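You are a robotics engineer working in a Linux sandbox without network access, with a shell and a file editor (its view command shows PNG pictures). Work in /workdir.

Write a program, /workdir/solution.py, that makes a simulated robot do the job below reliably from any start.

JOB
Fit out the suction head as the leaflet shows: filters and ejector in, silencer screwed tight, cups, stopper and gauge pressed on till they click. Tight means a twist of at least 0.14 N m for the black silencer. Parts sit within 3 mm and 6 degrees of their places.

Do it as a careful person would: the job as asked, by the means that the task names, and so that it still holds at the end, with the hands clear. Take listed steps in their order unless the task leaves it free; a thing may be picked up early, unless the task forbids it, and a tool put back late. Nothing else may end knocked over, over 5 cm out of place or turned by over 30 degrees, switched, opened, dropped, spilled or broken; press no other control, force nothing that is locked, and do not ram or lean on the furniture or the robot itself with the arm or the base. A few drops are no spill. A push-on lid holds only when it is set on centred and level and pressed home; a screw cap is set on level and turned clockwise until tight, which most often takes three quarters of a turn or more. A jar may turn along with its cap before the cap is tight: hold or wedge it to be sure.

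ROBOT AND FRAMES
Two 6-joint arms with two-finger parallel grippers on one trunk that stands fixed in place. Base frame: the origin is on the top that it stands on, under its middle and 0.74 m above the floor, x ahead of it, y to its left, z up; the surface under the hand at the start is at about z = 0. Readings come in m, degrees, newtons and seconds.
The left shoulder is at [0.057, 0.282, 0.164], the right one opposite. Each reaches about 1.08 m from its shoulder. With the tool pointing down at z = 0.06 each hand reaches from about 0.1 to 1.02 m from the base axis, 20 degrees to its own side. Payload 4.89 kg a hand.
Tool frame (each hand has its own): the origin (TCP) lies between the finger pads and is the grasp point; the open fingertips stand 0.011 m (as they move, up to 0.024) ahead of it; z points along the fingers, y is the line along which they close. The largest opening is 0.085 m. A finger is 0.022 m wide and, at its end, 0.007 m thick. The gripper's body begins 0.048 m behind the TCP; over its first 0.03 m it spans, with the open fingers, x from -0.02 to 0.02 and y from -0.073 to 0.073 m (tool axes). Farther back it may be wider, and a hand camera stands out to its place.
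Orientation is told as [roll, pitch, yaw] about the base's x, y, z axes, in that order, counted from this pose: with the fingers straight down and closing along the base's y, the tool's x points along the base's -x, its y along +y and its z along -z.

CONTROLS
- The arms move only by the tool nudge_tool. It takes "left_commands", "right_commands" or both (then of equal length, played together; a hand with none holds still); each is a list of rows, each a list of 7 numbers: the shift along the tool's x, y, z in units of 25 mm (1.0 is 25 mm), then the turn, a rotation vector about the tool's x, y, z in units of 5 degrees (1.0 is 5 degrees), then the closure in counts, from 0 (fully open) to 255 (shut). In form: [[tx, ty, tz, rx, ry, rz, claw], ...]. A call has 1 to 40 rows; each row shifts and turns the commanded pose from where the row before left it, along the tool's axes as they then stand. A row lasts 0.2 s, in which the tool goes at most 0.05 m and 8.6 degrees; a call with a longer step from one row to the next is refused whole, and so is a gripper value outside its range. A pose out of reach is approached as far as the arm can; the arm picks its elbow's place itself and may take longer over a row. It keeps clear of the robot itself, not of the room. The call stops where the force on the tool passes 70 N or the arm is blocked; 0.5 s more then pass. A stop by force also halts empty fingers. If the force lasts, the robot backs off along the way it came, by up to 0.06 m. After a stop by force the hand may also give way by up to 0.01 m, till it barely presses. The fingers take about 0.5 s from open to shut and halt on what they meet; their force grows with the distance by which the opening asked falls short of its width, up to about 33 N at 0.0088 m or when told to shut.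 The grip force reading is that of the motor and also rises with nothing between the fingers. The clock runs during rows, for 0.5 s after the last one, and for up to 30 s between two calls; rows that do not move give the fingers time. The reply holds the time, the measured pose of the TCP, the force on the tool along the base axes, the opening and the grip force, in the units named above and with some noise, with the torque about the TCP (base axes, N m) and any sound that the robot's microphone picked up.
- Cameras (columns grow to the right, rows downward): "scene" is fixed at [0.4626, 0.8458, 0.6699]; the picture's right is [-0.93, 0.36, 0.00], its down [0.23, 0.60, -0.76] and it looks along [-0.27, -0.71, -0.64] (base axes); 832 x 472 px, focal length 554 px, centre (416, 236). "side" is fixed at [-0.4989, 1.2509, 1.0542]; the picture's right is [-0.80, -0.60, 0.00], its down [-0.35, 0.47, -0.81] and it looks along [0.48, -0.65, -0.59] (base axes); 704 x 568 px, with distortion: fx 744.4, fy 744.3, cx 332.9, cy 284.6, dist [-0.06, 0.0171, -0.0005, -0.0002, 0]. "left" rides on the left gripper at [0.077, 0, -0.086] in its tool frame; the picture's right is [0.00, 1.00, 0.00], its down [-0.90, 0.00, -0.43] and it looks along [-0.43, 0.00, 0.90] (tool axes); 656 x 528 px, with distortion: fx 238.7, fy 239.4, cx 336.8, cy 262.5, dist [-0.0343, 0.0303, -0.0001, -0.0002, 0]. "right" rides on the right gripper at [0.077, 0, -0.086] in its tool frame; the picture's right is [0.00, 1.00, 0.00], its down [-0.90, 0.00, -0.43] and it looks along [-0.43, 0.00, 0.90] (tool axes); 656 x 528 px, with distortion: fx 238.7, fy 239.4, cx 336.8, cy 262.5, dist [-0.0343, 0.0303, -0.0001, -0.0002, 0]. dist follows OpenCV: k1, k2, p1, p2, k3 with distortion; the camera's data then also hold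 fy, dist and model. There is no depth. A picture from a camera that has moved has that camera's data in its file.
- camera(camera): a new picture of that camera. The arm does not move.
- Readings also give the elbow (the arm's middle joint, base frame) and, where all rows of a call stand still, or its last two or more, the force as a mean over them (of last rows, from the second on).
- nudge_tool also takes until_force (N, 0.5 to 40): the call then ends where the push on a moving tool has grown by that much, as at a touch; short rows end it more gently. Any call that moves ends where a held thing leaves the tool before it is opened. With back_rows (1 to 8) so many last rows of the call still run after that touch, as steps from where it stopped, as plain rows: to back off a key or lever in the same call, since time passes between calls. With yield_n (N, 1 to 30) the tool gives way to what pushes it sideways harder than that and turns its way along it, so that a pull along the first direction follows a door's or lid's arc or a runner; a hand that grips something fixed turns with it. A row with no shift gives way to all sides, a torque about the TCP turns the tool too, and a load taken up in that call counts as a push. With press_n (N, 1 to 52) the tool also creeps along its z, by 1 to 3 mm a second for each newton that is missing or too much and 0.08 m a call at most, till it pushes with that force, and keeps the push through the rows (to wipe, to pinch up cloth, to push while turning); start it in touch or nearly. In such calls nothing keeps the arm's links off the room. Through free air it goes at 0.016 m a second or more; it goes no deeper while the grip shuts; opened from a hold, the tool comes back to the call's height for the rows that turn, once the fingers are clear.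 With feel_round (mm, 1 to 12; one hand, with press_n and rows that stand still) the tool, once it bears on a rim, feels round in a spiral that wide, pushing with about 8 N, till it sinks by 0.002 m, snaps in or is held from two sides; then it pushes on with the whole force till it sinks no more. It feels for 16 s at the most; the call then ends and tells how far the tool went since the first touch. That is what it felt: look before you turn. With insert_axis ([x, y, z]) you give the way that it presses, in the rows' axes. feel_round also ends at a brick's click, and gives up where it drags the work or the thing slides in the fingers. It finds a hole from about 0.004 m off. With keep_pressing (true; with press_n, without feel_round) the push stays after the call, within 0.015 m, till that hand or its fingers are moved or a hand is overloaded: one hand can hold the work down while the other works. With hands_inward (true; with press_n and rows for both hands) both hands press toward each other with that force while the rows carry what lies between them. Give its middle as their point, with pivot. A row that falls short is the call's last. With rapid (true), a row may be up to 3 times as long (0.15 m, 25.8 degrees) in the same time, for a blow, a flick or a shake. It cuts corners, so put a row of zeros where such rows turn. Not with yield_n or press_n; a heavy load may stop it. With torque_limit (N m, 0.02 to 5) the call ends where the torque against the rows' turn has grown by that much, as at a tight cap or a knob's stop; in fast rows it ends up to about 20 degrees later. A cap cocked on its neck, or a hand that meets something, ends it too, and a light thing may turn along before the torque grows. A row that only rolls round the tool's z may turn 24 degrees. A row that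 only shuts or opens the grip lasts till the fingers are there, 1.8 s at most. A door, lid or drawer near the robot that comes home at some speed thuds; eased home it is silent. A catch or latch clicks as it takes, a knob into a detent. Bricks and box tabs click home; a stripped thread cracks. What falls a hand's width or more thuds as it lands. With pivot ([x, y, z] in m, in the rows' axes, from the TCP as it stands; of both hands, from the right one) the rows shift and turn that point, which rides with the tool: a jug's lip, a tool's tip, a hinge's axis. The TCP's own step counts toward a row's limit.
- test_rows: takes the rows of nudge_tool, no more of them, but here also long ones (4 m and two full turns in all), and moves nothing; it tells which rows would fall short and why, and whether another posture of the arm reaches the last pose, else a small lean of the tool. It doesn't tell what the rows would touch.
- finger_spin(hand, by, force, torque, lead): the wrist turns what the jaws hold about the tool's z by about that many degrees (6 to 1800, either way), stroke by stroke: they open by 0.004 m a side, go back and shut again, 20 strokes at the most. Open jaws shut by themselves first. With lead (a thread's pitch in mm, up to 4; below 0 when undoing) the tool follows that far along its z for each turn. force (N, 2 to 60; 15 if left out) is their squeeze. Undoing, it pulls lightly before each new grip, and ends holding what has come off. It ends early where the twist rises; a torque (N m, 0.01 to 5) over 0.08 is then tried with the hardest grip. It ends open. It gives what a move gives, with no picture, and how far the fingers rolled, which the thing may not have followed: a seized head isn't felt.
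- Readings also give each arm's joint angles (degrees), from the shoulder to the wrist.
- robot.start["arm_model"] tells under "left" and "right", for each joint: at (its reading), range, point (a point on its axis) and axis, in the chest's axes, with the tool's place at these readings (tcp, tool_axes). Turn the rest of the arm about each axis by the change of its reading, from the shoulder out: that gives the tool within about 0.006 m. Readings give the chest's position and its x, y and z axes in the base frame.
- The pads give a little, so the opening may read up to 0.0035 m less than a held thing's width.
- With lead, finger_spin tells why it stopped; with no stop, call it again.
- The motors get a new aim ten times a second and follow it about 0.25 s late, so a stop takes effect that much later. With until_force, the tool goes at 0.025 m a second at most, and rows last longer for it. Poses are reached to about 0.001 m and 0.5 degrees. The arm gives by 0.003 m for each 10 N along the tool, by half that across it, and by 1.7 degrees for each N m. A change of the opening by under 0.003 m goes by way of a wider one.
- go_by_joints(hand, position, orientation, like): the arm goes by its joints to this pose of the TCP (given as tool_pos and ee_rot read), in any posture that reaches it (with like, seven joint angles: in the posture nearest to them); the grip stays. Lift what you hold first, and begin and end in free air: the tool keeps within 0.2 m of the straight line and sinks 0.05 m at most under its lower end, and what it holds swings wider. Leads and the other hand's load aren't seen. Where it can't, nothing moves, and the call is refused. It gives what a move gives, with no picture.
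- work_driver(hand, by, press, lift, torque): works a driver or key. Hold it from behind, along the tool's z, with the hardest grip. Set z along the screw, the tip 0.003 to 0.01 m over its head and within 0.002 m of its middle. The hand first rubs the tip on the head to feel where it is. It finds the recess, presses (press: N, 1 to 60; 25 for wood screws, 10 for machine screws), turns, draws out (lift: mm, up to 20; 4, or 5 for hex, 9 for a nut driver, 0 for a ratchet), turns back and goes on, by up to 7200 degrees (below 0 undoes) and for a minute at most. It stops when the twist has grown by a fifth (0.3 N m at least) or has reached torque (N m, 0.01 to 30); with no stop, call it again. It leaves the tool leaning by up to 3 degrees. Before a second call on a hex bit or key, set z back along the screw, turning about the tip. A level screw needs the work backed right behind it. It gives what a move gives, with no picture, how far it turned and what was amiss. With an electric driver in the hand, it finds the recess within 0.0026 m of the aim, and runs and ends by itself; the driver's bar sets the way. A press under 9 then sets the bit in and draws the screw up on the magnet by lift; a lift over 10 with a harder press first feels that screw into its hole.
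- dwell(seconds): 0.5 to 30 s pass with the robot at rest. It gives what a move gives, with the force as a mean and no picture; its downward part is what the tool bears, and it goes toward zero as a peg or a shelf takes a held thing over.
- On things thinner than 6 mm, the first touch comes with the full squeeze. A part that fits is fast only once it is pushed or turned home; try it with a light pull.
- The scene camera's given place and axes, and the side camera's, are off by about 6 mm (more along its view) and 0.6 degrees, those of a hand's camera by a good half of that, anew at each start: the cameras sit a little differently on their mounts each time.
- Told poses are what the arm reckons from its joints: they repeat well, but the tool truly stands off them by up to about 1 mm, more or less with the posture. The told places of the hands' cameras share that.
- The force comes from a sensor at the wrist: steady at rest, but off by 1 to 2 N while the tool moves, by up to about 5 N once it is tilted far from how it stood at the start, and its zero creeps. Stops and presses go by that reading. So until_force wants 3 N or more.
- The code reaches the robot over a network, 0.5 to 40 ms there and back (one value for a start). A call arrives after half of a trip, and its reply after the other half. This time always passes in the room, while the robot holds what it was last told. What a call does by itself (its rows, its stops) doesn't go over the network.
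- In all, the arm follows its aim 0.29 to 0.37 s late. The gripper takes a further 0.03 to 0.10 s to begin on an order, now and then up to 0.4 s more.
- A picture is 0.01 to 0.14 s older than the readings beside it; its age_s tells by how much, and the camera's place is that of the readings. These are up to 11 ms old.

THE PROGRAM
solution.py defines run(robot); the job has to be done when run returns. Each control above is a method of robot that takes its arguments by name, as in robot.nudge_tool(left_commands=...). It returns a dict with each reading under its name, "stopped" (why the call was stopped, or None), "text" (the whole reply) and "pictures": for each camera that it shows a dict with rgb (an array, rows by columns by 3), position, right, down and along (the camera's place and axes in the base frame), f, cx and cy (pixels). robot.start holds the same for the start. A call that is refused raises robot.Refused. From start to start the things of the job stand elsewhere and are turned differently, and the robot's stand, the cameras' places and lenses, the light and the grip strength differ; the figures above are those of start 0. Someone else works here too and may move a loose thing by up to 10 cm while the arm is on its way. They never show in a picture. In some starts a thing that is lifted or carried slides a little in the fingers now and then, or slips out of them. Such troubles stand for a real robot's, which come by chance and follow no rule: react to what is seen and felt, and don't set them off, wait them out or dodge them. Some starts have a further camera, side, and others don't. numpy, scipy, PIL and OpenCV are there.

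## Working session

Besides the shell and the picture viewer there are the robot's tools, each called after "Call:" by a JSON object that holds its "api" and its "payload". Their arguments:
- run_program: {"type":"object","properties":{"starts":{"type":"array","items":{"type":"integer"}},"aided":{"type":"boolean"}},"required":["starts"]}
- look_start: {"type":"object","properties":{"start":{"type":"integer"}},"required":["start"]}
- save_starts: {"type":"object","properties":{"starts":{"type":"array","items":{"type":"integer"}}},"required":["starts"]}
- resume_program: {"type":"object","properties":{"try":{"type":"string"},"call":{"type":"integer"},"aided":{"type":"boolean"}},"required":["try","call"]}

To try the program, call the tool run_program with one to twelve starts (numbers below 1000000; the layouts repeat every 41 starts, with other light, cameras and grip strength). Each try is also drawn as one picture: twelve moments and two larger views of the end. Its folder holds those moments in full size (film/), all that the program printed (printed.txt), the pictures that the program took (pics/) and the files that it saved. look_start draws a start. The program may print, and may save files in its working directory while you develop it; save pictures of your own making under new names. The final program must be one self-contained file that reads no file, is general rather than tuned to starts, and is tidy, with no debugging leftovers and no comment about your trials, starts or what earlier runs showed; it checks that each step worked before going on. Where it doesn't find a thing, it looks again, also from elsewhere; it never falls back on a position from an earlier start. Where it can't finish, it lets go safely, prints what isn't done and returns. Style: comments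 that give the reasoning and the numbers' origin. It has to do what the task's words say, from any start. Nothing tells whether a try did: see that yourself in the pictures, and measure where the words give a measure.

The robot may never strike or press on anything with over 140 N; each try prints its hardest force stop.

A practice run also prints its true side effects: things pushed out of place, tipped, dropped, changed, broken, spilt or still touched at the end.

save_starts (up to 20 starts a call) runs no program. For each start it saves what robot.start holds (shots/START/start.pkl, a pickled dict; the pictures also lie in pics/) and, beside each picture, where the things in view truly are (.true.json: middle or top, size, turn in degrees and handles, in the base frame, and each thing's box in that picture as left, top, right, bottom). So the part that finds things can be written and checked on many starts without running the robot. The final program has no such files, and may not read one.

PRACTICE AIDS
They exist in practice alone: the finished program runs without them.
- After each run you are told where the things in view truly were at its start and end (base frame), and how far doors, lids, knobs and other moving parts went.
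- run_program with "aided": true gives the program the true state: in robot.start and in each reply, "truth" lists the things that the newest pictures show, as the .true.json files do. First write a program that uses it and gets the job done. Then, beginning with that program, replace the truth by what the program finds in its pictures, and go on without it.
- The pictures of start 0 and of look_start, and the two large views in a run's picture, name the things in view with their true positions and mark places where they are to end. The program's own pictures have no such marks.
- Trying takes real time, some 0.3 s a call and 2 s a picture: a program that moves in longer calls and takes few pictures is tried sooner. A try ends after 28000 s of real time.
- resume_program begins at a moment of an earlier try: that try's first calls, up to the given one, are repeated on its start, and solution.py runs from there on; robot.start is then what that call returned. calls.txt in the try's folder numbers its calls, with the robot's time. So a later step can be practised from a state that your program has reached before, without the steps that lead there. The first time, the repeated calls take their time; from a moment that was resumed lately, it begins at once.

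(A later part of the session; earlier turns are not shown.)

Call:
{"api": "run_program", "payload": {"starts": [3,4,9,11,12,15], "aided": true}}

```text
start 3: the program ran to its end; ended at 106 s after 94 calls; force stops 0; side effects: none; picture: runs/007_start3/film.png
truly, at the start (base frame, m): white filter middle [0.223, -0.13, 0.012], turned -86.0 degrees; white filter middle [0.109, -0.053, 0.012], turned 156.0 degrees; white filter middle [0.477, -0.291, 0.012], turned -158.0 degrees; white filter middle [0.138, -0.304, 0.012], turned 87.0 degrees; white filter middle [0.442, -0.429, 0.012], turned 141.0 degrees; white filter middle [0.351, -0.033, 0.012], turned -170.0 degrees; green ejector cartridge middle [0.456, -0.18, 0.005], turned 99.0 degrees; large suction cup middle [0.569, 0.248, 0.017], turned 164.0 degrees; small suction cup middle [0.487, 0.322, 0.017], turned -77.0 degrees; large suction cup middle [0.175, 0.099, 0.017], turned -12.0 degrees; large suction cup middle [0.217, 0.174, 0.017], turned -142.0 degrees; small suction cup middle [0.207, 0.354, 0.017], turned -66.0 degrees; large suction cup middle [0.326, 0.16, 0.017], turned 8.0 degrees; black silencer middle [0.427, 0.037, 0.019], turned 115.0 degrees; red stopper middle [0.297, -0.421, 0.013], turned 93.0 degrees; vacuum gauge middle [0.391, -0.114, 0.017], turned -35.0 degrees
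truly, at the end (base frame, m): white filter middle [0.223, -0.13, 0.012], turned -86.0 degrees; white filter middle [0.109, -0.053, 0.012], turned 156.0 degrees; white filter middle [0.477, -0.291, 0.012], turned -158.0 degrees; white filter middle [0.442, -0.429, 0.012], turned 141.0 degrees; white filter middle [0.351, -0.033, 0.012], turned -170.0 degrees; green ejector cartridge middle [0.456, -0.18, 0.005], turned 99.0 degrees; large suction cup middle [0.569, 0.248, 0.017], turned 164.0 degrees; small suction cup middle [0.487, 0.322, 0.017], turned -77.0 degrees; large suction cup middle [0.175, 0.099, 0.017], turned -12.0 degrees; large suction cup middle [0.217, 0.174, 0.017], turned -142.0 degrees; small suction cup middle [0.207, 0.354, 0.017], turned -66.0 degrees; large suction cup middle [0.326, 0.16, 0.017], turned 8.0 degrees; black silencer middle [0.427, 0.037, 0.019], turned 115.0 degrees; red stopper middle [0.297, -0.421, 0.013], turned 93.0 degrees; vacuum gauge middle [0.391, -0.114, 0.017], turned -35.0 degrees; parts bin middle [0.595, -0.53, 0.063], turned -90.0 degrees
 0.0853 gf 0.1   
50.4 l go [0.235 0.099 0.11 ] -> [0.2348, 0.0988, 0.1099] [0.0, 0.2, -0.1] F[-0.1, 0.3, 0.6] T[-0.06, -0.03, -0.01] gap 0.0853 gf 0.0   
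52.4 l go [0.175 0.099 0.085] -> [0.1748, 0.098, 0.0847] [0.0, -0.2, -0.1] F[0.1, 0.4, -0.1] T[-0.04, 0.01, -0.01] gap 0.0853 gf 0.1   
54.5 l go [0.175 0.099 0.16 ] -> [0.175, 0.0984, 0.16] [-0.2, -0.2, -0.1] F[0.0, 0.1, -0.7] T[-0.01, -0.03, -0.01] gap 0.0853 gf 0.1   
57.4 l go [0.487 0.037 0.13 ] -> [0.4871, 0.037, 0.1294] [0.0, 0.1, -0.1] F[-0.5, -0.1, 0.3] T[0.02, -0.07, 0.01] gap 0.0853 gf 0.1   
59.4 l go [0.427 0.037 0.085] -> [0.4268, 0.0368, 0.0846] [0.0, -0.2, -0.1] F[0.3, 0.4, 0.7] T[-0.04, 0.04, -0.01] gap 0.0853 gf 0.1   
61.5 l go [0.427 0.037 0.16 ] -> [0.427, 0.0365, 0.1597] [-0.1, -0.2, -0.1] F[-0.2, 0.1, -0.2] T[-0.01, -0.02, -0.03] gap 0.0853 gf 0.1   
62.7 l go [0.427 0.037 0.26 ] -> [0.4267, 0.0369, 0.2595] [-0.1, -0.1, -0.1] F[0.1, 0.2, -0.2] T[-0.03, 0.0, 0.0] gap 0.0853 gf 0.0   
81.1 r go [ 0.2845 -0.0478  0.2   ] -> [0.2842, -0.0476, 0.2] [0.0, 0.2, -90.0] F[0.3, 0.3, -0.2] T[-0.04, 0.03, 0.0] gap 0.0853 gf 0.1   
84.9 r go [ 0.516 -0.18   0.13 ] -> [0.5161, -0.1804, 0.1291] [0.2, 0.2, -0.2] F[-0.3, 0.3, 0.0] T[-0.05, -0.05, 0.01] gap 0.0853 gf 0.0   
86.9 r go [ 0.456 -0.18   0.085] -> [0.4561, -0.1804, 0.0847] [0.3, -0.1, -0.2] F[0.3, -0.1, 0.2] T[0.01, 0.04, 0.03] gap 0.0853 gf 0.0   
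89.0 r go [ 0.456 -0.18   0.16 ] -> [0.456, -0.1805, 0.1599] [0.3, -0.1, -0.2] F[0.1, 0.1, -0.1] T[0.0, 0.01, 0.01] gap 0.0853 gf 0.0   
91.8 r go [ 0.283 -0.13   0.11 ] -> [0.2827, -0.1298, 0.1099] [0.2, 0.3, -0.2] F[0.2, 0.5, 0.0] T[-0.06, 0.01, 0.02] gap 0.0853 gf 0.0   
93.8 r go [ 0.223 -0.13   0.085] -> [0.2228, -0.13, 0.0852] [0.2, -0.1, -0.2] F[0.3, 0.0, -0.5] T[0.01, 0.02, 0.02] gap 0.0853 gf 0.0   
95.8 r go [ 0.223 -0.13   0.16 ] -> [0.2233, -0.13, 0.1601] [0.4, -0.1, -0.2] F[0.3, 0.8, -0.4] T[-0.12, 0.02, 0.0] gap 0.0853 gf 0.0   
98.4 r go [ 0.451 -0.114  0.13 ] -> [0.4514, -0.114, 0.1297] [0.0, 0.1, -0.2] F[-0.4, 0.1, 0.2] T[-0.01, -0.09, 0.01] gap 0.0853 gf 0.1   
100.4 r go [ 0.391 -0.114  0.085] -> [0.3909, -0.114, 0.0843] [0.0, -0.1, -0.2] F[0.3, 0.2, 0.0] T[-0.01, 0.04, 0.02] gap 0.0853 gf 0.0   
102.4 r go [ 0.391 -0.114  0.16 ] -> [0.3909, -0.1142, 0.1596] [0.1, -0.1, -0.2] F[0.5, 0.1, -0.7] T[-0.02, 0.07, 0.01] gap 0.0853 gf 0.0   
103.6 r go [ 0.391 -0.114  0.26 ] -> [0.3907, -0.1144, 0.2601] [0.0, -0.1, -0.2] F[0.0, 0.3, -0.2] T[-0.02, -0.01, 0.01] gap 0.0853 gf 0.0

start 4: the program ran to its end; ended at 142 s after 134 calls; force stops 0; side effects: none; picture: runs/007_start4/film.png
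truly, at the start (base frame, m): white filter middle [0.403, 0.078, 0.012], turned 131.0 degrees; white filter middle [0.382, -0.338, 0.012], turned 60.0 degrees; white filter middle [0.281, -0.114, 0.018], turned 1.0 degrees; white filter middle [0.18, -0.071, 0.012], turned 87.0 degrees; white filter middle [0.328, -0.199, 0.018], turned 99.0 degrees; white filter middle [0.207, -0.112, 0.006], turned -91.0 degrees; green ejector cartridge middle [0.353, -0.101, 0.024], turned 5.0 degrees; large suction cup middle [0.133, 0.175, 0.017], turned -105.0 degrees; small suction cup middle [0.172, 0.372, 0.017], turned -40.0 degrees; large suction cup middle [0.26, 0.384, 0.023], turned -17.0 degrees; large suction cup middle [0.387, 0.133, 0.017], turned 51.0 degrees; small suction cup middle [0.403, 0.247, 0.017], turned 125.0 degrees; large suction cup middle [0.37, 0.416, 0.016], turned 96.0 degrees; black silencer middle [0.364, -0.274, 0.025], turned -64.0 degrees; red stopper middle [0.374, -0.046, 0.013], turned 8.0 degrees; vacuum gauge middle [0.222, -0.359, 0.017], turned -148.0 degrees
truly, at the end (base frame, m): white filter middle [0.403, 0.078, 0.012], turned 131.0 degrees; white filter middle [0.382, -0.338, 0.012], turned 60.0 degrees; white filter middle [0.281, -0.114, 0.018], turned 1.0 degrees; white filter middle [0.18, -0.071, 0.012], turned 87.0 degrees; white filter middle [0.328, -0.199, 0.018], turned 99.0 degrees; white filter middle [0.207, -0.112, 0.006], turned -91.0 degrees; green ejector cartridge middle [0.353, -0.101, 0.024], turned 5.0 degrees; large suction cup middle [0.133, 0.175, 0.017], turned -105.0 degrees; small suction cup middle [0.172, 0.372, 0.017], turned -40.0 degrees; large suction cup middle [0.26, 0.384, 0.023],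 turned -17.0 degrees; large suction cup middle [0.387, 0.133, 0.017], turned 51.0 degrees; small suction cup middle [0.403, 0.247, 0.017], turned 125.0 degrees; large suction cup middle [0.37, 0.416, 0.016], turned 96.0 degrees; black silencer middle [0.364, -0.274, 0.025], turned -64.0 degrees; red stopper middle [0.374, -0.046, 0.013], turned 8.0 degrees; vacuum gauge middle [0.222, -0.359, 0.017], turned -148.0 degrees
[ 0.207 -0.112  0.085] -> [0.2076, -0.1122, 0.0847] [0.2, -0.3, 0.1] F[0.9, 0.5, -0.4] T[-0.06, 0.14, 0.01] gap 0.0853 gf 0.0   
103.4 r go [ 0.207 -0.112  0.16 ] -> [0.2075, -0.112, 0.1591] [0.1, -0.1, 0.1] F[0.5, 0.5, -1.2] T[-0.06, 0.07, 0.0] gap 0.0853 gf 0.1   
106.5 r go [ 0.442 -0.338  0.13 ] -> [0.4425, -0.3381, 0.1293] [0.0, 0.2, 0.1] F[-0.4, 0.1, 0.0] T[-0.01, -0.07, 0.01] gap 0.0853 gf 0.0   
108.6 r go [ 0.382 -0.338  0.085] -> [0.3827, -0.3383, 0.0837] [0.0, -0.1, 0.1] F[-0.2, -0.5, 0.1] T[0.08, -0.02, 0.02] gap 0.0853 gf 0.0   
110.7 r go [ 0.382 -0.338  0.16 ] -> [0.3831, -0.3383, 0.1599] [0.0, -0.2, 0.1] F[-0.1, -0.1, -0.3] T[0.02, 0.0, -0.01] gap 0.0853 gf 0.1   
113.6 r go [ 0.341 -0.114  0.11 ] -> [0.3418, -0.1137, 0.1096] [0.0, 0.2, 0.1] F[0.1, -0.6, 0.2] T[0.09, 0.0, 0.01] gap 0.0853 gf 0.0   
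115.7 r go [ 0.281 -0.114  0.085] -> [0.2819, -0.1146, 0.084] [0.0, -0.1, 0.1] F[1.6, 0.3, 0.3] T[-0.05, 0.23, 0.02] gap 0.0853 gf 0.0   
117.8 r go [ 0.281 -0.114  0.16 ] -> [0.2814, -0.1145, 0.1593] [0.1, -0.1, 0.1] F[-0.6, 0.1, -0.8] T[-0.02, -0.08, 0.0] gap 0.0853 gf 0.0   
119.9 r go [ 0.413 -0.101  0.11 ] -> [0.4142, -0.1011, 0.1097] [0.0, 0.1, 0.1] F[-0.4, 0.0, 0.2] T[0.0, -0.07, 0.02] gap 0.0853 gf 0.0   
122.0 r go [ 0.353 -0.101  0.085] -> [0.3537, -0.1005, 0.0843] [0.0, -0.1, 0.1] F[0.2, 0.3, 0.0] T[-0.03, 0.04, 0.01] gap 0.0853 gf 0.0   
124.0 r go [ 0.353 -0.101  0.16 ] -> [0.3535, -0.1008, 0.1598] [0.1, -0.1, 0.1] F[-0.4, -0.1, -1.0] T[0.01, -0.07, 0.01] gap 0.0853 gf 0.0   
126.7 r go [ 0.424 -0.274  0.11 ] -> [0.4246, -0.2738, 0.1089] [0.0, 0.2, 0.1] F[-0.1, -0.5, 0.0] T[0.08, -0.04, 0.02] gap 0.0853 gf 0.0   
128.8 r go [ 0.364 -0.274  0.085] -> [0.3653, -0.2737, 0.0842] [0.0, -0.2, 0.1] F[0.3, 0.7, 0.0] T[-0.1, 0.05, 0.01] gap 0.0853 gf 0.1   
130.9 r go [ 0.364 -0.274  0.16 ] -> [0.3644, -0.274, 0.159] [0.0, -0.1, 0.1] F[0.0, 0.3, -0.2] T[-0.04, 0.0, 0.01] gap 0.0853 gf 0.0   
133.8 r go [ 0.434 -0.046  0.11 ] -> [0.4345, -0.0466, 0.1091] [0.0, 0.2, 0.1] F[-0.2, -0.3, -0.3] T[0.03, -0.05, 0.02] gap 0.0853 gf 0.0   
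135.9 r go [ 0.374 -0.046  0.085] -> [0.3746, -0.0461, 0.0843] [0.0, -0.1, 0.1] F[1.1, -0.7, 0.4] T[0.11, 0.15, 0.02] gap 0.0853 gf 0.1   
137.9 r go [ 0.374 -0.046  0.16 ] -> [0.3741, -0.0465, 0.1592] [0.1, -0.1, 0.1] F[0.5, -0.2, -0.7] T[0.03, 0.09, 0.0] gap 0.0853 gf 0.0   
139.2 r go [ 0.374 -0.046  0.26 ] -> [0.3744, -0.0461, 0.2588] [0.1, -0.1, 0.1] F[-0.1, 0.1, -0.1] T[-0.01, -0.01, 0.01] gap 0.0853 gf 0.1

start 9: the program ran to its end; ended at 129 s after 118 calls; force stops 0; side effects: none; picture: runs/007_start9/film.png
truly, at the start (base frame, m): white filter middle [0.407, -0.364, 0.018], turned 69.0 degrees; white filter middle [0.176, -0.307, 0.012], turned -178.0 degrees; white filter middle [0.228, -0.431, 0.012], turned 65.0 degrees; white filter middle [0.31, -0.025, 0.012], turned 78.0 degrees; white filter middle [0.341, 0.025, 0.012], turned 96.0 degrees; white filter middle [0.399, -0.166, 0.018], turned -72.0 degrees; green ejector cartridge middle [0.091, -0.21, 0.018], turned 130.0 degrees; large suction cup middle [0.165, 0.2, 0.017], turned -129.0 degrees; small suction cup middle [0.312, 0.192, 0.012], turned -5.0 degrees; large suction cup middle [0.448, 0.312, 0.016], turned -94.0 degrees; large suction cup middle [0.344, 0.144, 0.017], turned 142.0 degrees; small suction cup middle [0.178, 0.267, 0.017], turned -41.0 degrees; large suction cup middle [0.419, 0.055, 0.017], turned -70.0 degrees; black silencer middle [0.216, -0.274, 0.014], turned -94.0 degrees; red stopper middle [0.426, -0.003, 0.013], turned -39.0 degrees; vacuum gauge middle [0.346, -0.434, 0.017], turned 97.0 degrees
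truly, at the end (base frame, m): white filter middle [0.407, -0.364, 0.018], turned 69.0 degrees; white filter middle [0.176, -0.307, 0.012], turned -178.0 degrees; white filter middle [0.228, -0.431, 0.012], turned 65.0 degrees; white filter middle [0.31, -0.025, 0.012], turned 78.0 degrees; white filter middle [0.341, 0.025, 0.012], turned 96.0 degrees; white filter middle [0.399, -0.166, 0.018], turned -72.0 degrees; green ejector cartridge middle [0.091, -0.21, 0.018], turned 130.0 degrees; large suction cup middle [0.165, 0.2, 0.017], turned -129.0 degrees; small suction cup middle [0.312, 0.192, 0.012], turned -5.0 degrees; large suction cup middle [0.448, 0.312, 0.016], turned -94.0 degrees; large suction cup middle [0.344, 0.144, 0.017], turned 142.0 degrees; small suction cup middle [0.178, 0.267, 0.017], turned -41.0 degrees; large suction cup middle [0.419, 0.055, 0.017], turned -70.0 degrees; black silencer middle [0.216, -0.274, 0.014], turned -94.0 degrees; red stopper middle [0.426, -0.003, 0.013], turned -39.0 degrees; vacuum gauge middle [0.346, -0.434, 0.017], turned 97.0 degrees
4 l go [0.404 0.144 0.11 ] -> [0.4035, 0.1439, 0.1099] [0.0, 0.3, 0.0] F[-0.5, -0.2, 0.3] T[0.03, -0.07, -0.01] gap 0.0851 gf 0.1   
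74.5 l go [0.344 0.144 0.085] -> [0.3431, 0.144, 0.0844] [0.0, -0.1, 0.0] F[-0.1, -0.3, 0.3] T[0.05, 0.0, 0.0] gap 0.0851 gf 0.2   
76.6 l go [0.344 0.144 0.16 ] -> [0.3432, 0.144, 0.1598] [0.0, 0.0, 0.0] F[0.3, 0.0, -0.3] T[0.01, 0.05, -0.02] gap 0.0851 gf 0.1   
77.9 l go [0.344 0.144 0.26 ] -> [0.3432, 0.1437, 0.2601] [-0.1, 0.0, 0.0] F[-0.4, -0.4, -0.5] T[0.08, -0.05, 0.0] gap 0.0851 gf 0.1   
95.6 r go [ 0.2275 -0.0578  0.2   ] -> [0.2279, -0.0581, 0.1995] [0.1, -0.1, -90.0] F[0.3, 0.1, -0.4] T[0.0, 0.06, -0.02] gap 0.0851 gf 0.1   
99.7 r go [ 0.467 -0.364  0.13 ] -> [0.4675, -0.3639, 0.1298] [0.0, 0.3, -0.1] F[-0.3, 0.1, 0.3] T[-0.02, -0.06, 0.0] gap 0.0851 gf 0.1   
101.8 r go [ 0.407 -0.364  0.085] -> [0.4075, -0.3641, 0.0848] [0.0, 0.0, -0.1] F[0.3, -0.2, -0.7] T[0.05, 0.04, 0.0] gap 0.0851 gf 0.1   
103.9 r go [ 0.407 -0.364  0.16 ] -> [0.407, -0.3638, 0.1594] [0.0, 0.1, -0.1] F[0.4, -0.1, -0.2] T[0.03, 0.05, -0.02] gap 0.0851 gf 0.1   
107.6 r go [ 0.37  -0.025  0.11 ] -> [0.3704, -0.0252, 0.1086] [-0.1, 0.1, -0.1] F[0.2, 0.4, -0.1] T[-0.05, 0.03, 0.0] gap 0.0851 gf 0.1   
109.7 r go [ 0.31  -0.025  0.085] -> [0.3105, -0.0251, 0.0838] [0.0, -0.2, -0.2] F[0.6, 0.6, 0.2] T[-0.06, 0.1, 0.01] gap 0.0851 gf 0.1   
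111.8 r go [ 0.31  -0.025  0.16 ] -> [0.3101, -0.025, 0.1591] [0.1, -0.2, -0.1] F[0.2, -0.1, -0.8] T[0.02, 0.04, -0.02] gap 0.0851 gf 0.1   
114.1 r go [ 0.486 -0.003  0.13 ] -> [0.4861, -0.0032, 0.1289] [-0.1, 0.0, -0.1] F[0.0, 0.1, 0.5] T[-0.02, 0.01, 0.0] gap 0.0851 gf 0.1   
116.2 r go [ 0.426 -0.003  0.085] -> [0.4266, -0.0026, 0.0845] [-0.1, -0.2, -0.1] F[0.8, 0.2, 0.1] T[-0.02, 0.11, 0.0] gap 0.0851 gf 0.0   
118.3 r go [ 0.426 -0.003  0.16 ] -> [0.4262, -0.0028, 0.1598] [0.0, -0.2, -0.1] F[-0.2, 0.0, -0.4] T[0.01, -0.03, -0.02] gap 0.0851 gf 0.2   
122.8 r go [ 0.406 -0.434  0.11 ] -> [0.4065, -0.4336, 0.1096] [0.1, 0.1, -0.1] F[0.7, 0.3, 0.3] T[-0.05, 0.08, 0.0] gap 0.0851 gf 0.0   
125.0 r go [ 0.346 -0.434  0.085] -> [0.3462, -0.4335, 0.0849] [0.1, -0.3, -0.1] F[0.6, -0.2, -0.2] T[0.05, 0.08, 0.0] gap 0.0851 gf 0.0   
127.1 r go [ 0.346 -0.434  0.16 ] -> [0.3463, -0.4333, 0.1598] [0.0, -0.2, -0.1] F[-0.1, 0.0, -0.6] T[0.01, -0.02, -0.03] gap 0.0851 gf 0.1   
128.3 r go [ 0.346 -0.434  0.26 ] -> [0.3464, -0.4336, 0.2599] [0.0, -0.2, -0.1] F[0.5, 0.1, -0.3] T[-0.01, 0.08, -0.02] gap 0.0851 gf 0.1

start 11: the program ran to its end; ended at 125 s after 110 calls; force stops 0; side effects: none; picture: runs/007_start11/film.png
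truly, at the start (base frame, m): white filter middle [0.217, -0.361, 0.012], turned -99.0 degrees; white filter middle [0.346, -0.007, 0.012], turned -41.0 degrees; white filter middle [0.38, -0.169, 0.006], turned 10.0 degrees; white filter middle [0.281, -0.25, 0.018], turned 142.0 degrees; white filter middle [0.41, -0.034, 0.012], turned 180.0 degrees; white filter middle [0.473, 0.007, 0.012], turned 116.0 degrees; green ejector cartridge middle [0.177, -0.365, 0.018], turned -28.0 degrees; large suction cup middle [0.104, 0.105, 0.017], turned 66.0 degrees; small suction cup middle [0.43, 0.132, 0.017], turned -178.0 degrees; large suction cup middle [0.324, 0.26, 0.023], turned 177.0 degrees; large suction cup middle [0.22, 0.014, 0.017], turned -46.0 degrees; small suction cup middle [0.465, 0.252, 0.017], turned -83.0 degrees; large suction cup middle [0.386, 0.07, 0.017], turned -88.0 degrees; black silencer middle [0.569, -0.241, 0.019], turned 1.0 degrees; red stopper middle [0.465, -0.069, 0.013], turned -41.0 degrees; vacuum gauge middle [0.41, -0.163, 0.017], turned -70.0 degrees
truly, at the end (base frame, m): white filter middle [0.217, -0.361, 0.012], turned -99.0 degrees; white filter middle [0.346, -0.007, 0.012], turned -41.0 degrees; white filter middle [0.38, -0.169, 0.006], turned 10.0 degrees; white filter middle [0.281, -0.25, 0.018], turned 142.0 degrees; white filter middle [0.41, -0.034, 0.012], turned 180.0 degrees; white filter middle [0.473, 0.007, 0.012], turned 116.0 degrees; green ejector cartridge middle [0.177, -0.365, 0.018], turned -28.0 degrees; large suction cup middle [0.104, 0.105, 0.017], turned 66.0 degrees; small suction cup middle [0.43, 0.132, 0.017], turned -178.0 degrees; large suction cup middle [0.324, 0.26, 0.023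], turned 177.0 degrees; large suction cup middle [0.22, 0.014, 0.017], turned -46.0 degrees; small suction cup middle [0.465, 0.252, 0.017], turned -83.0 degrees; large suction cup middle [0.386, 0.07, 0.017], turned -88.0 degrees; black silencer middle [0.569, -0.241, 0.019], turned 1.0 degrees; red stopper middle [0.465, -0.069, 0.013], turned -41.0 degrees; vacuum gauge middle [0.41, -0.163, 0.017], turned -70.0 degrees
84 0.26  0.11 ] -> [0.3833, 0.2593, 0.1093] [0.0, 0.0, 0.1] F[-0.1, 0.0, 0.7] T[-0.01, -0.02, 0.0] gap 0.0852 gf 0.1   
70.4 l go [0.324 0.26  0.085] -> [0.3236, 0.2594, 0.0839] [-0.1, -0.3, 0.1] F[0.3, 0.0, 0.7] T[0.0, 0.05, 0.02] gap 0.0852 gf 0.0   
72.6 l go [0.324 0.26  0.16 ] -> [0.3229, 0.2596, 0.1586] [-0.1, -0.2, 0.1] F[0.3, -0.6, 0.5] T[0.09, 0.05, 0.01] gap 0.0852 gf 0.1   
73.9 l go [0.324 0.26  0.26 ] -> [0.3238, 0.2595, 0.2592] [-0.1, -0.3, 0.1] F[0.0, 0.2, 1.0] T[-0.03, 0.01, -0.01] gap 0.0852 gf 0.0   
91.6 r go [ 0.2826 -0.0494  0.2   ] -> [0.2827, -0.0497, 0.1992] [0.1, -0.1, -90.1] F[-0.7, 0.2, -0.2] T[-0.02, -0.1, -0.01] gap 0.0852 gf 0.1   
95.7 r go [ 0.44  -0.169  0.11 ] -> [0.4402, -0.169, 0.1095] [0.0, 0.0, -0.3] F[-0.8, -0.1, 0.5] T[0.01, -0.11, 0.0] gap 0.0852 gf 0.1   
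97.8 r go [ 0.38  -0.169  0.085] -> [0.3801, -0.1691, 0.085] [0.1, -0.3, -0.3] F[-1.0, 0.4, 0.4] T[-0.03, -0.13, 0.0] gap 0.0852 gf 0.1   
100.0 r go [ 0.38  -0.169  0.16 ] -> [0.3801, -0.169, 0.1596] [0.1, -0.2, -0.3] F[-0.7, -0.1, 0.1] T[0.04, -0.09, -0.02] gap 0.0852 gf 0.1   
102.7 r go [ 0.406 -0.007  0.11 ] -> [0.4061, -0.0069, 0.1099] [0.1, 0.0, -0.3] F[-0.6, 0.1, 0.4] T[-0.02, -0.1, 0.01] gap 0.0852 gf 0.1   
104.8 r go [ 0.346 -0.007  0.085] -> [0.3465, -0.0067, 0.0847] [0.1, -0.3, -0.3] F[-0.1, 0.3, 0.0] T[-0.02, -0.02, 0.01] gap 0.0852 gf 0.1   
107.0 r go [ 0.346 -0.007  0.16 ] -> [0.3458, -0.007, 0.1589] [0.1, -0.2, -0.3] F[-0.7, 0.3, -0.5] T[-0.02, -0.09, -0.01] gap 0.0852 gf 0.0   
110.3 r go [ 0.341 -0.25   0.11 ] -> [0.3408, -0.2499, 0.1094] [0.0, 0.1, -0.2] F[-1.0, 0.0, 0.0] T[0.0, -0.16, 0.0] gap 0.0852 gf 0.1   
112.5 r go [ 0.281 -0.25   0.085] -> [0.2812, -0.2503, 0.0847] [0.1, -0.3, -0.3] F[0.1, 0.2, 0.5] T[-0.01, 0.02, 0.0] gap 0.0852 gf 0.0   
114.6 r go [ 0.281 -0.25   0.16 ] -> [0.2811, -0.2503, 0.1594] [0.1, -0.2, -0.3] F[-0.5, 0.0, -0.2] T[0.02, -0.07, -0.01] gap 0.0852 gf 0.0   
117.3 r go [ 0.47  -0.163  0.13 ] -> [0.4699, -0.1625, 0.1292] [0.1, 0.0, -0.3] F[-0.5, -0.3, 0.6] T[0.05, -0.07, 0.01] gap 0.0852 gf 0.2   
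119.5 r go [ 0.41  -0.163  0.085] -> [0.4102, -0.1633, 0.0847] [0.1, -0.3, -0.3] F[-0.3, -0.1, 0.2] T[0.05, -0.04, 0.01] gap 0.0852 gf 0.0   
121.6 r go [ 0.41  -0.163  0.16 ] -> [0.4099, -0.1626, 0.1589] [0.1, -0.2, -0.3] F[-0.5, 0.1, 0.4] T[-0.01, -0.07, -0.01] gap 0.0852 gf 0.1   
123.0 r go [ 0.41  -0.163  0.26 ] -> [0.41, -0.1626, 0.2594] [0.1, -0.2, -0.3] F[-0.2, 0.0, 0.1] T[0.02, -0.01, -0.01] gap 0.0852 gf 0.0

start 12: the program ran to its end; ended at 125 s after 118 calls; force stops 0; side effects: none; picture: runs/007_start12/film.png
truly, at the start (base frame, m): white filter middle [0.243, -0.341, 0.012], turned -37.0 degrees; white filter middle [0.363, 0.009, 0.012], turned 9.0 degrees; white filter middle [0.357, -0.281, 0.018], turned -51.0 degrees; white filter middle [0.399, -0.002, 0.012], turned -87.0 degrees; white filter middle [0.21, -0.304, 0.012], turned -25.0 degrees; white filter middle [0.38, 0.062, 0.012], turned -99.0 degrees; green ejector cartridge middle [0.42, 0.079, 0.018], turned 7.0 degrees; large suction cup middle [0.45, 0.013, 0.017], turned 81.0 degrees; small suction cup middle [0.36, 0.493, 0.017], turned -23.0 degrees; large suction cup middle [0.181, 0.297, 0.017], turned -32.0 degrees; large suction cup middle [0.471, 0.433, 0.017], turned -31.0 degrees; small suction cup middle [0.459, 0.18, 0.017], turned -156.0 degrees; large suction cup middle [0.251, 0.292, 0.017], turned 62.0 degrees; black silencer middle [0.489, -0.221, 0.019], turned -11.0 degrees; red stopper middle [0.421, -0.394, 0.013], turned -164.0 degrees; vacuum gauge middle [0.277, -0.114, 0.013], turned -156.0 degrees
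truly, at the end (base frame, m): white filter middle [0.243, -0.341, 0.012], turned -37.0 degrees; white filter middle [0.363, 0.009, 0.012], turned 9.0 degrees; white filter middle [0.357, -0.281, 0.018], turned -51.0 degrees; white filter middle [0.399, -0.002, 0.012], turned -87.0 degrees; white filter middle [0.21, -0.304, 0.012], turned -25.0 degrees; white filter middle [0.38, 0.062, 0.012], turned -99.0 degrees; green ejector cartridge middle [0.42, 0.079, 0.018], turned 7.0 degrees; large suction cup middle [0.45, 0.013, 0.017], turned 81.0 degrees; small suction cup middle [0.36, 0.493, 0.017], turned -23.0 degrees; large suction cup middle [0.181, 0.297, 0.017], turned -32.0 degrees; large suction cup middle [0.471, 0.433, 0.017], turned -31.0 degrees; small suction cup middle [0.459, 0.18, 0.017], turned -156.0 degrees; large suction cup middle [0.251, 0.292, 0.017], turned 62.0 degrees; black silencer middle [0.489, -0.221, 0.019], turned -11.0 degrees; red stopper middle [0.421, -0.394, 0.013], turned -164.0 degrees; vacuum gauge middle [0.277, -0.114, 0.013], turned -156.0 degrees
  
70.9 l go [0.42  0.493 0.11 ] -> [0.4194, 0.4926, 0.1096] [-0.1, 0.3, -0.1] F[-0.2, -0.2, -0.4] T[0.01, -0.04, -0.01] gap 0.0852 gf 0.2   
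73.0 l go [0.36  0.493 0.085] -> [0.36, 0.4929, 0.0842] [-0.1, -0.2, -0.1] F[0.1, 0.2, 0.1] T[-0.03, 0.01, 0.0] gap 0.0852 gf 0.0   
75.0 l go [0.36  0.493 0.16 ] -> [0.3594, 0.4926, 0.1595] [0.0, -0.1, -0.1] F[0.3, 0.2, -0.2] T[-0.03, 0.03, -0.02] gap 0.0852 gf 0.0   
76.2 l go [0.36  0.493 0.26 ] -> [0.3596, 0.4927, 0.2598] [0.0, -0.1, -0.1] F[-0.1, 0.0, -0.5] T[0.0, -0.01, -0.02] gap 0.0852 gf 0.1   
92.9 r go [0.2871 0.0035 0.2   ] -> [0.2872, 0.0029, 0.2] [0.0, 0.0, -90.1] F[0.2, 0.3, 0.4] T[-0.05, 0.01, 0.01] gap 0.0852 gf 0.0   
96.8 r go [ 0.337 -0.114  0.11 ] -> [0.3369, -0.1137, 0.1099] [0.1, 0.1, -0.3] F[0.5, 0.1, 0.2] T[0.0, 0.05, -0.01] gap 0.0852 gf 0.0   
98.8 r go [ 0.277 -0.114  0.085] -> [0.2766, -0.114, 0.0856] [0.1, -0.2, -0.3] F[0.6, -0.2, -0.1] T[0.08, 0.07, 0.0] gap 0.0852 gf 0.0   
100.8 r go [ 0.277 -0.114  0.16 ] -> [0.2771, -0.1142, 0.1603] [0.2, -0.2, -0.3] F[-0.1, -0.2, -0.8] T[0.05, -0.01, 0.01] gap 0.0852 gf 0.2   
103.4 r go [ 0.417 -0.281  0.11 ] -> [0.4169, -0.2815, 0.1091] [0.1, 0.2, -0.3] F[0.2, -0.2, 0.0] T[0.03, 0.01, 0.0] gap 0.0852 gf 0.0   
105.4 r go [ 0.357 -0.281  0.085] -> [0.3568, -0.2805, 0.0849] [0.1, -0.2, -0.3] F[-0.4, -0.5, 0.2] T[0.13, -0.05, 0.02] gap 0.0852 gf 0.1   
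107.4 r go [ 0.357 -0.281  0.16 ] -> [0.3565, -0.2805, 0.1602] [0.1, -0.2, -0.3] F[0.1, 0.1, -0.6] T[0.01, 0.03, -0.01] gap 0.0852 gf 0.0   
110.7 r go [ 0.459 -0.002  0.13 ] -> [0.4597, -0.0019, 0.1301] [0.1, 0.1, 0.2] F[-0.6, -0.6, 0.0] T[0.07, -0.11, 0.0] gap 0.0852 gf 0.1   
112.7 r go [ 0.399 -0.002  0.085] -> [0.3988, -0.0019, 0.0854] [0.1, -0.2, 0.1] F[0.8, 0.2, 0.9] T[-0.01, 0.12, -0.02] gap 0.0852 gf 0.2   
114.7 r go [ 0.399 -0.002  0.16 ] -> [0.3987, -0.0021, 0.16] [0.2, -0.1, 0.2] F[-0.3, 0.1, 0.1] T[-0.02, -0.02, -0.02] gap 0.0852 gf 0.0   
118.5 r go [ 0.481 -0.394  0.13 ] -> [0.4814, -0.3935, 0.1299] [0.0, 0.1, 0.2] F[-0.2, 0.3, 0.1] T[-0.04, -0.04, 0.02] gap 0.0852 gf 0.1   
120.5 r go [ 0.421 -0.394  0.085] -> [0.421, -0.3939, 0.0852] [0.1, -0.2, 0.2] F[0.4, -0.3, -0.2] T[0.07, 0.06, 0.01] gap 0.0852 gf 0.1   
122.6 r go [ 0.421 -0.394  0.16 ] -> [0.4213, -0.3939, 0.1597] [0.0, -0.2, 0.2] F[0.1, -0.4, 0.2] T[0.07, 0.02, 0.0] gap 0.0852 gf 0.0   
123.8 r go [ 0.421 -0.394  0.26 ] -> [0.4203, -0.3937, 0.2607] [0.0, -0.2, 0.2] F[-0.1, -0.4, -0.4] T[0.06, -0.01, 0.0] gap 0.0852 gf 0.0

start 15: the program ran to its end; ended at 133 s after 118 calls; force stops 0; side effects: none; picture: runs/007_start15/film.png
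truly, at the start (base frame, m): white filter middle [0.213, 0.035, 0.012], turned -63.0 degrees; white filter middle [0.102, -0.206, 0.012], turned 120.0 degrees; white filter middle [0.468, -0.195, 0.012], turned 117.0 degrees; white filter middle [0.515, -0.263, 0.012], turned 172.0 degrees; white filter middle [0.362, -0.029, 0.009], turned 117.0 degrees; white filter middle [0.42, -0.151, 0.018], turned 104.0 degrees; green ejector cartridge middle [0.37, -0.325, 0.018], turned 107.0 degrees; large suction cup middle [0.482, 0.426, 0.017], turned -80.0 degrees; small suction cup middle [0.421, 0.303, 0.017], turned 138.0 degrees; large suction cup middle [0.259, 0.309, 0.017], turned 38.0 degrees; large suction cup middle [0.32, 0.567, 0.017], turned -16.0 degrees; small suction cup middle [0.427, 0.039, 0.017], turned -33.0 degrees; large suction cup middle [0.371, 0.202, 0.017], turned -26.0 degrees; black silencer middle [0.421, -0.018, 0.022], turned -75.0 degrees; red stopper middle [0.484, -0.151, 0.013], turned -6.0 degrees; vacuum gauge middle [0.182, -0.028, 0.017], turned -122.0 degrees
truly, at the end (base frame, m): white filter middle [0.213, 0.035, 0.012], turned -63.0 degrees; white filter middle [0.468, -0.195, 0.012], turned 117.0 degrees; white filter middle [0.515, -0.263, 0.012], turned 172.0 degrees; white filter middle [0.362, -0.029, 0.009], turned 117.0 degrees; white filter middle [0.42, -0.151, 0.018], turned 104.0 degrees; green ejector cartridge middle [0.37, -0.325, 0.018], turned 107.0 degrees; large suction cup middle [0.482, 0.426, 0.017], turned -80.0 degrees; small suction cup middle [0.421, 0.303, 0.017], turned 138.0 degrees; large suction cup middle [0.259, 0.309, 0.017], turned 38.0 degrees; large suction cup middle [0.32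, 0.567, 0.017], turned -16.0 degrees; small suction cup middle [0.427, 0.039, 0.017], turned -33.0 degrees; large suction cup middle [0.371, 0.202, 0.017], turned -26.0 degrees; black silencer middle [0.421, -0.018, 0.022], turned -75.0 degrees; red stopper middle [0.484, -0.151, 0.013], turned -6.0 degrees; vacuum gauge middle [0.182, -0.028, 0.017], turned -122.0 degrees; cup board middle [0.355, 0.425, 0.007], turned -90.0 degrees
> [0.3196, 0.567, 0.2596] [0.1, -0.1, 0.0] F[-0.4, -0.5, 0.0] T[0.09, -0.06, -0.01] gap 0.0851 gf 0.0   
91.3 r go [0.2783 0.091  0.2   ] -> [0.2781, 0.0906, 0.2002] [0.0, 0.0, -89.9] F[-0.2, -0.1, -0.3] T[0.02, -0.02, -0.02] gap 0.0851 gf 0.2   
95.3 r go [ 0.422 -0.029  0.11 ] -> [0.4219, -0.0287, 0.1098] [-0.1, 0.1, 0.1] F[-1.0, 0.2, 0.3] T[-0.03, -0.14, 0.0] gap 0.0851 gf 0.0   
97.5 r go [ 0.362 -0.029  0.085] -> [0.3619, -0.0293, 0.0847] [-0.1, -0.1, 0.1] F[-0.4, -0.2, 0.0] T[0.03, -0.04, -0.01] gap 0.0851 gf 0.1   
99.7 r go [ 0.362 -0.029  0.16 ] -> [0.3616, -0.0297, 0.1597] [-0.1, -0.1, 0.1] F[-0.7, -0.2, -0.1] T[0.04, -0.09, -0.01] gap 0.0851 gf 0.0   
101.9 r go [ 0.481 -0.018  0.13 ] -> [0.4812, -0.018, 0.1297] [-0.1, 0.1, 0.1] F[-0.9, -0.5, 0.1] T[0.07, -0.13, -0.01] gap 0.0851 gf 0.0   
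104.1 r go [ 0.421 -0.018  0.085] -> [0.4213, -0.0186, 0.0854] [-0.1, -0.1, 0.1] F[0.0, -0.2, 0.4] T[0.04, 0.02, 0.0] gap 0.0851 gf 0.0   
106.3 r go [ 0.421 -0.018  0.16 ] -> [0.4209, -0.0187, 0.16] [-0.1, 0.0, 0.1] F[-0.1, -0.2, 0.1] T[0.02, 0.01, -0.01] gap 0.0851 gf 0.0   
108.7 r go [ 0.48  -0.151  0.13 ] -> [0.4801, -0.1507, 0.1296] [-0.2, 0.1, 0.1] F[-0.6, 0.1, 0.4] T[-0.02, -0.09, 0.0] gap 0.0851 gf 0.0   
110.9 r go [ 0.42  -0.151  0.085] -> [0.4199, -0.1511, 0.0852] [-0.1, -0.1, 0.1] F[-0.4, -0.2, 0.3] T[0.04, -0.05, -0.01] gap 0.0851 gf 0.1   
113.1 r go [ 0.42  -0.151  0.16 ] -> [0.42, -0.1509, 0.1603] [-0.1, -0.1, 0.1] F[-0.4, -0.1, -0.6] T[0.02, -0.05, -0.01] gap 0.0851 gf 0.2   
115.9 r go [ 0.43  -0.325  0.11 ] -> [0.43, -0.3251, 0.1099] [-0.2, 0.2, 0.1] F[-0.1, -0.2, -0.2] T[0.03, -0.01, 0.0] gap 0.0851 gf 0.0   
118.1 r go [ 0.37  -0.325  0.085] -> [0.3709, -0.3254, 0.0853] [-0.1, -0.1, 0.1] F[-0.3, -0.1, 0.5] T[0.02, -0.02, 0.0] gap 0.0851 gf 0.1   
120.3 r go [ 0.37  -0.325  0.16 ] -> [0.3701, -0.3254, 0.1602] [-0.2, -0.1, 0.1] F[-0.2, 0.4, -0.2] T[-0.04, -0.01, -0.02] gap 0.0851 gf 0.0   
124.0 r go [ 0.242 -0.028  0.11 ] -> [0.2423, -0.0278, 0.1096] [-0.2, 0.2, 0.1] F[-0.8, 0.1, 0.3] T[0.0, -0.12, -0.01] gap 0.0851 gf 0.1   
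126.2 r go [ 0.182 -0.028  0.085] -> [0.1823, -0.0286, 0.0848] [-0.1, -0.1, 0.1] F[0.1, 0.1, 0.2] T[0.0, 0.04, 0.0] gap 0.0851 gf 0.0   
128.3 r go [ 0.182 -0.028  0.16 ] -> [0.1824, -0.0285, 0.1598] [0.0, -0.1, 0.1] F[-0.1, 0.1, -0.3] T[-0.01, -0.01, -0.01] gap 0.0851 gf 0.1   
129.7 r go [ 0.182 -0.028  0.26 ] -> [0.1821, -0.0286, 0.2597] [-0.1, 0.0, 0.1] F[0.1, -0.3, -0.4] T[0.04, 0.03, -0.01] gap 0.0851 gf 0.0
```

```bash
cd /workdir; ls runs; grep -h -E 'head|SHORT|no ik|stopped|reach' runs/0{07,08,09,10,11,12}*/printed.txt | cut -c1-300
```

```text
003_start0
004_start0
005_start0
006_start0
007_start11
007_start12
007_start15
007_start3
007_start4
007_start9
head [0.2826265  0.00056337]
head [0.28714463 0.05351454]
head [0.27827426 0.14101314]
head [0.28451252 0.00221378]
head [0.2304906  0.09532149]
head [ 0.2274691  -0.00780679]grep: runs/008*/printed.txt: No such file or directory
grep: runs/009*/printed.txt: No such file or directory
grep: runs/010*/printed.txt: No such file or directory
grep: runs/011*/printed.txt: No such file or directory
grep: runs/012*/printed.txt: No such file or directory
```

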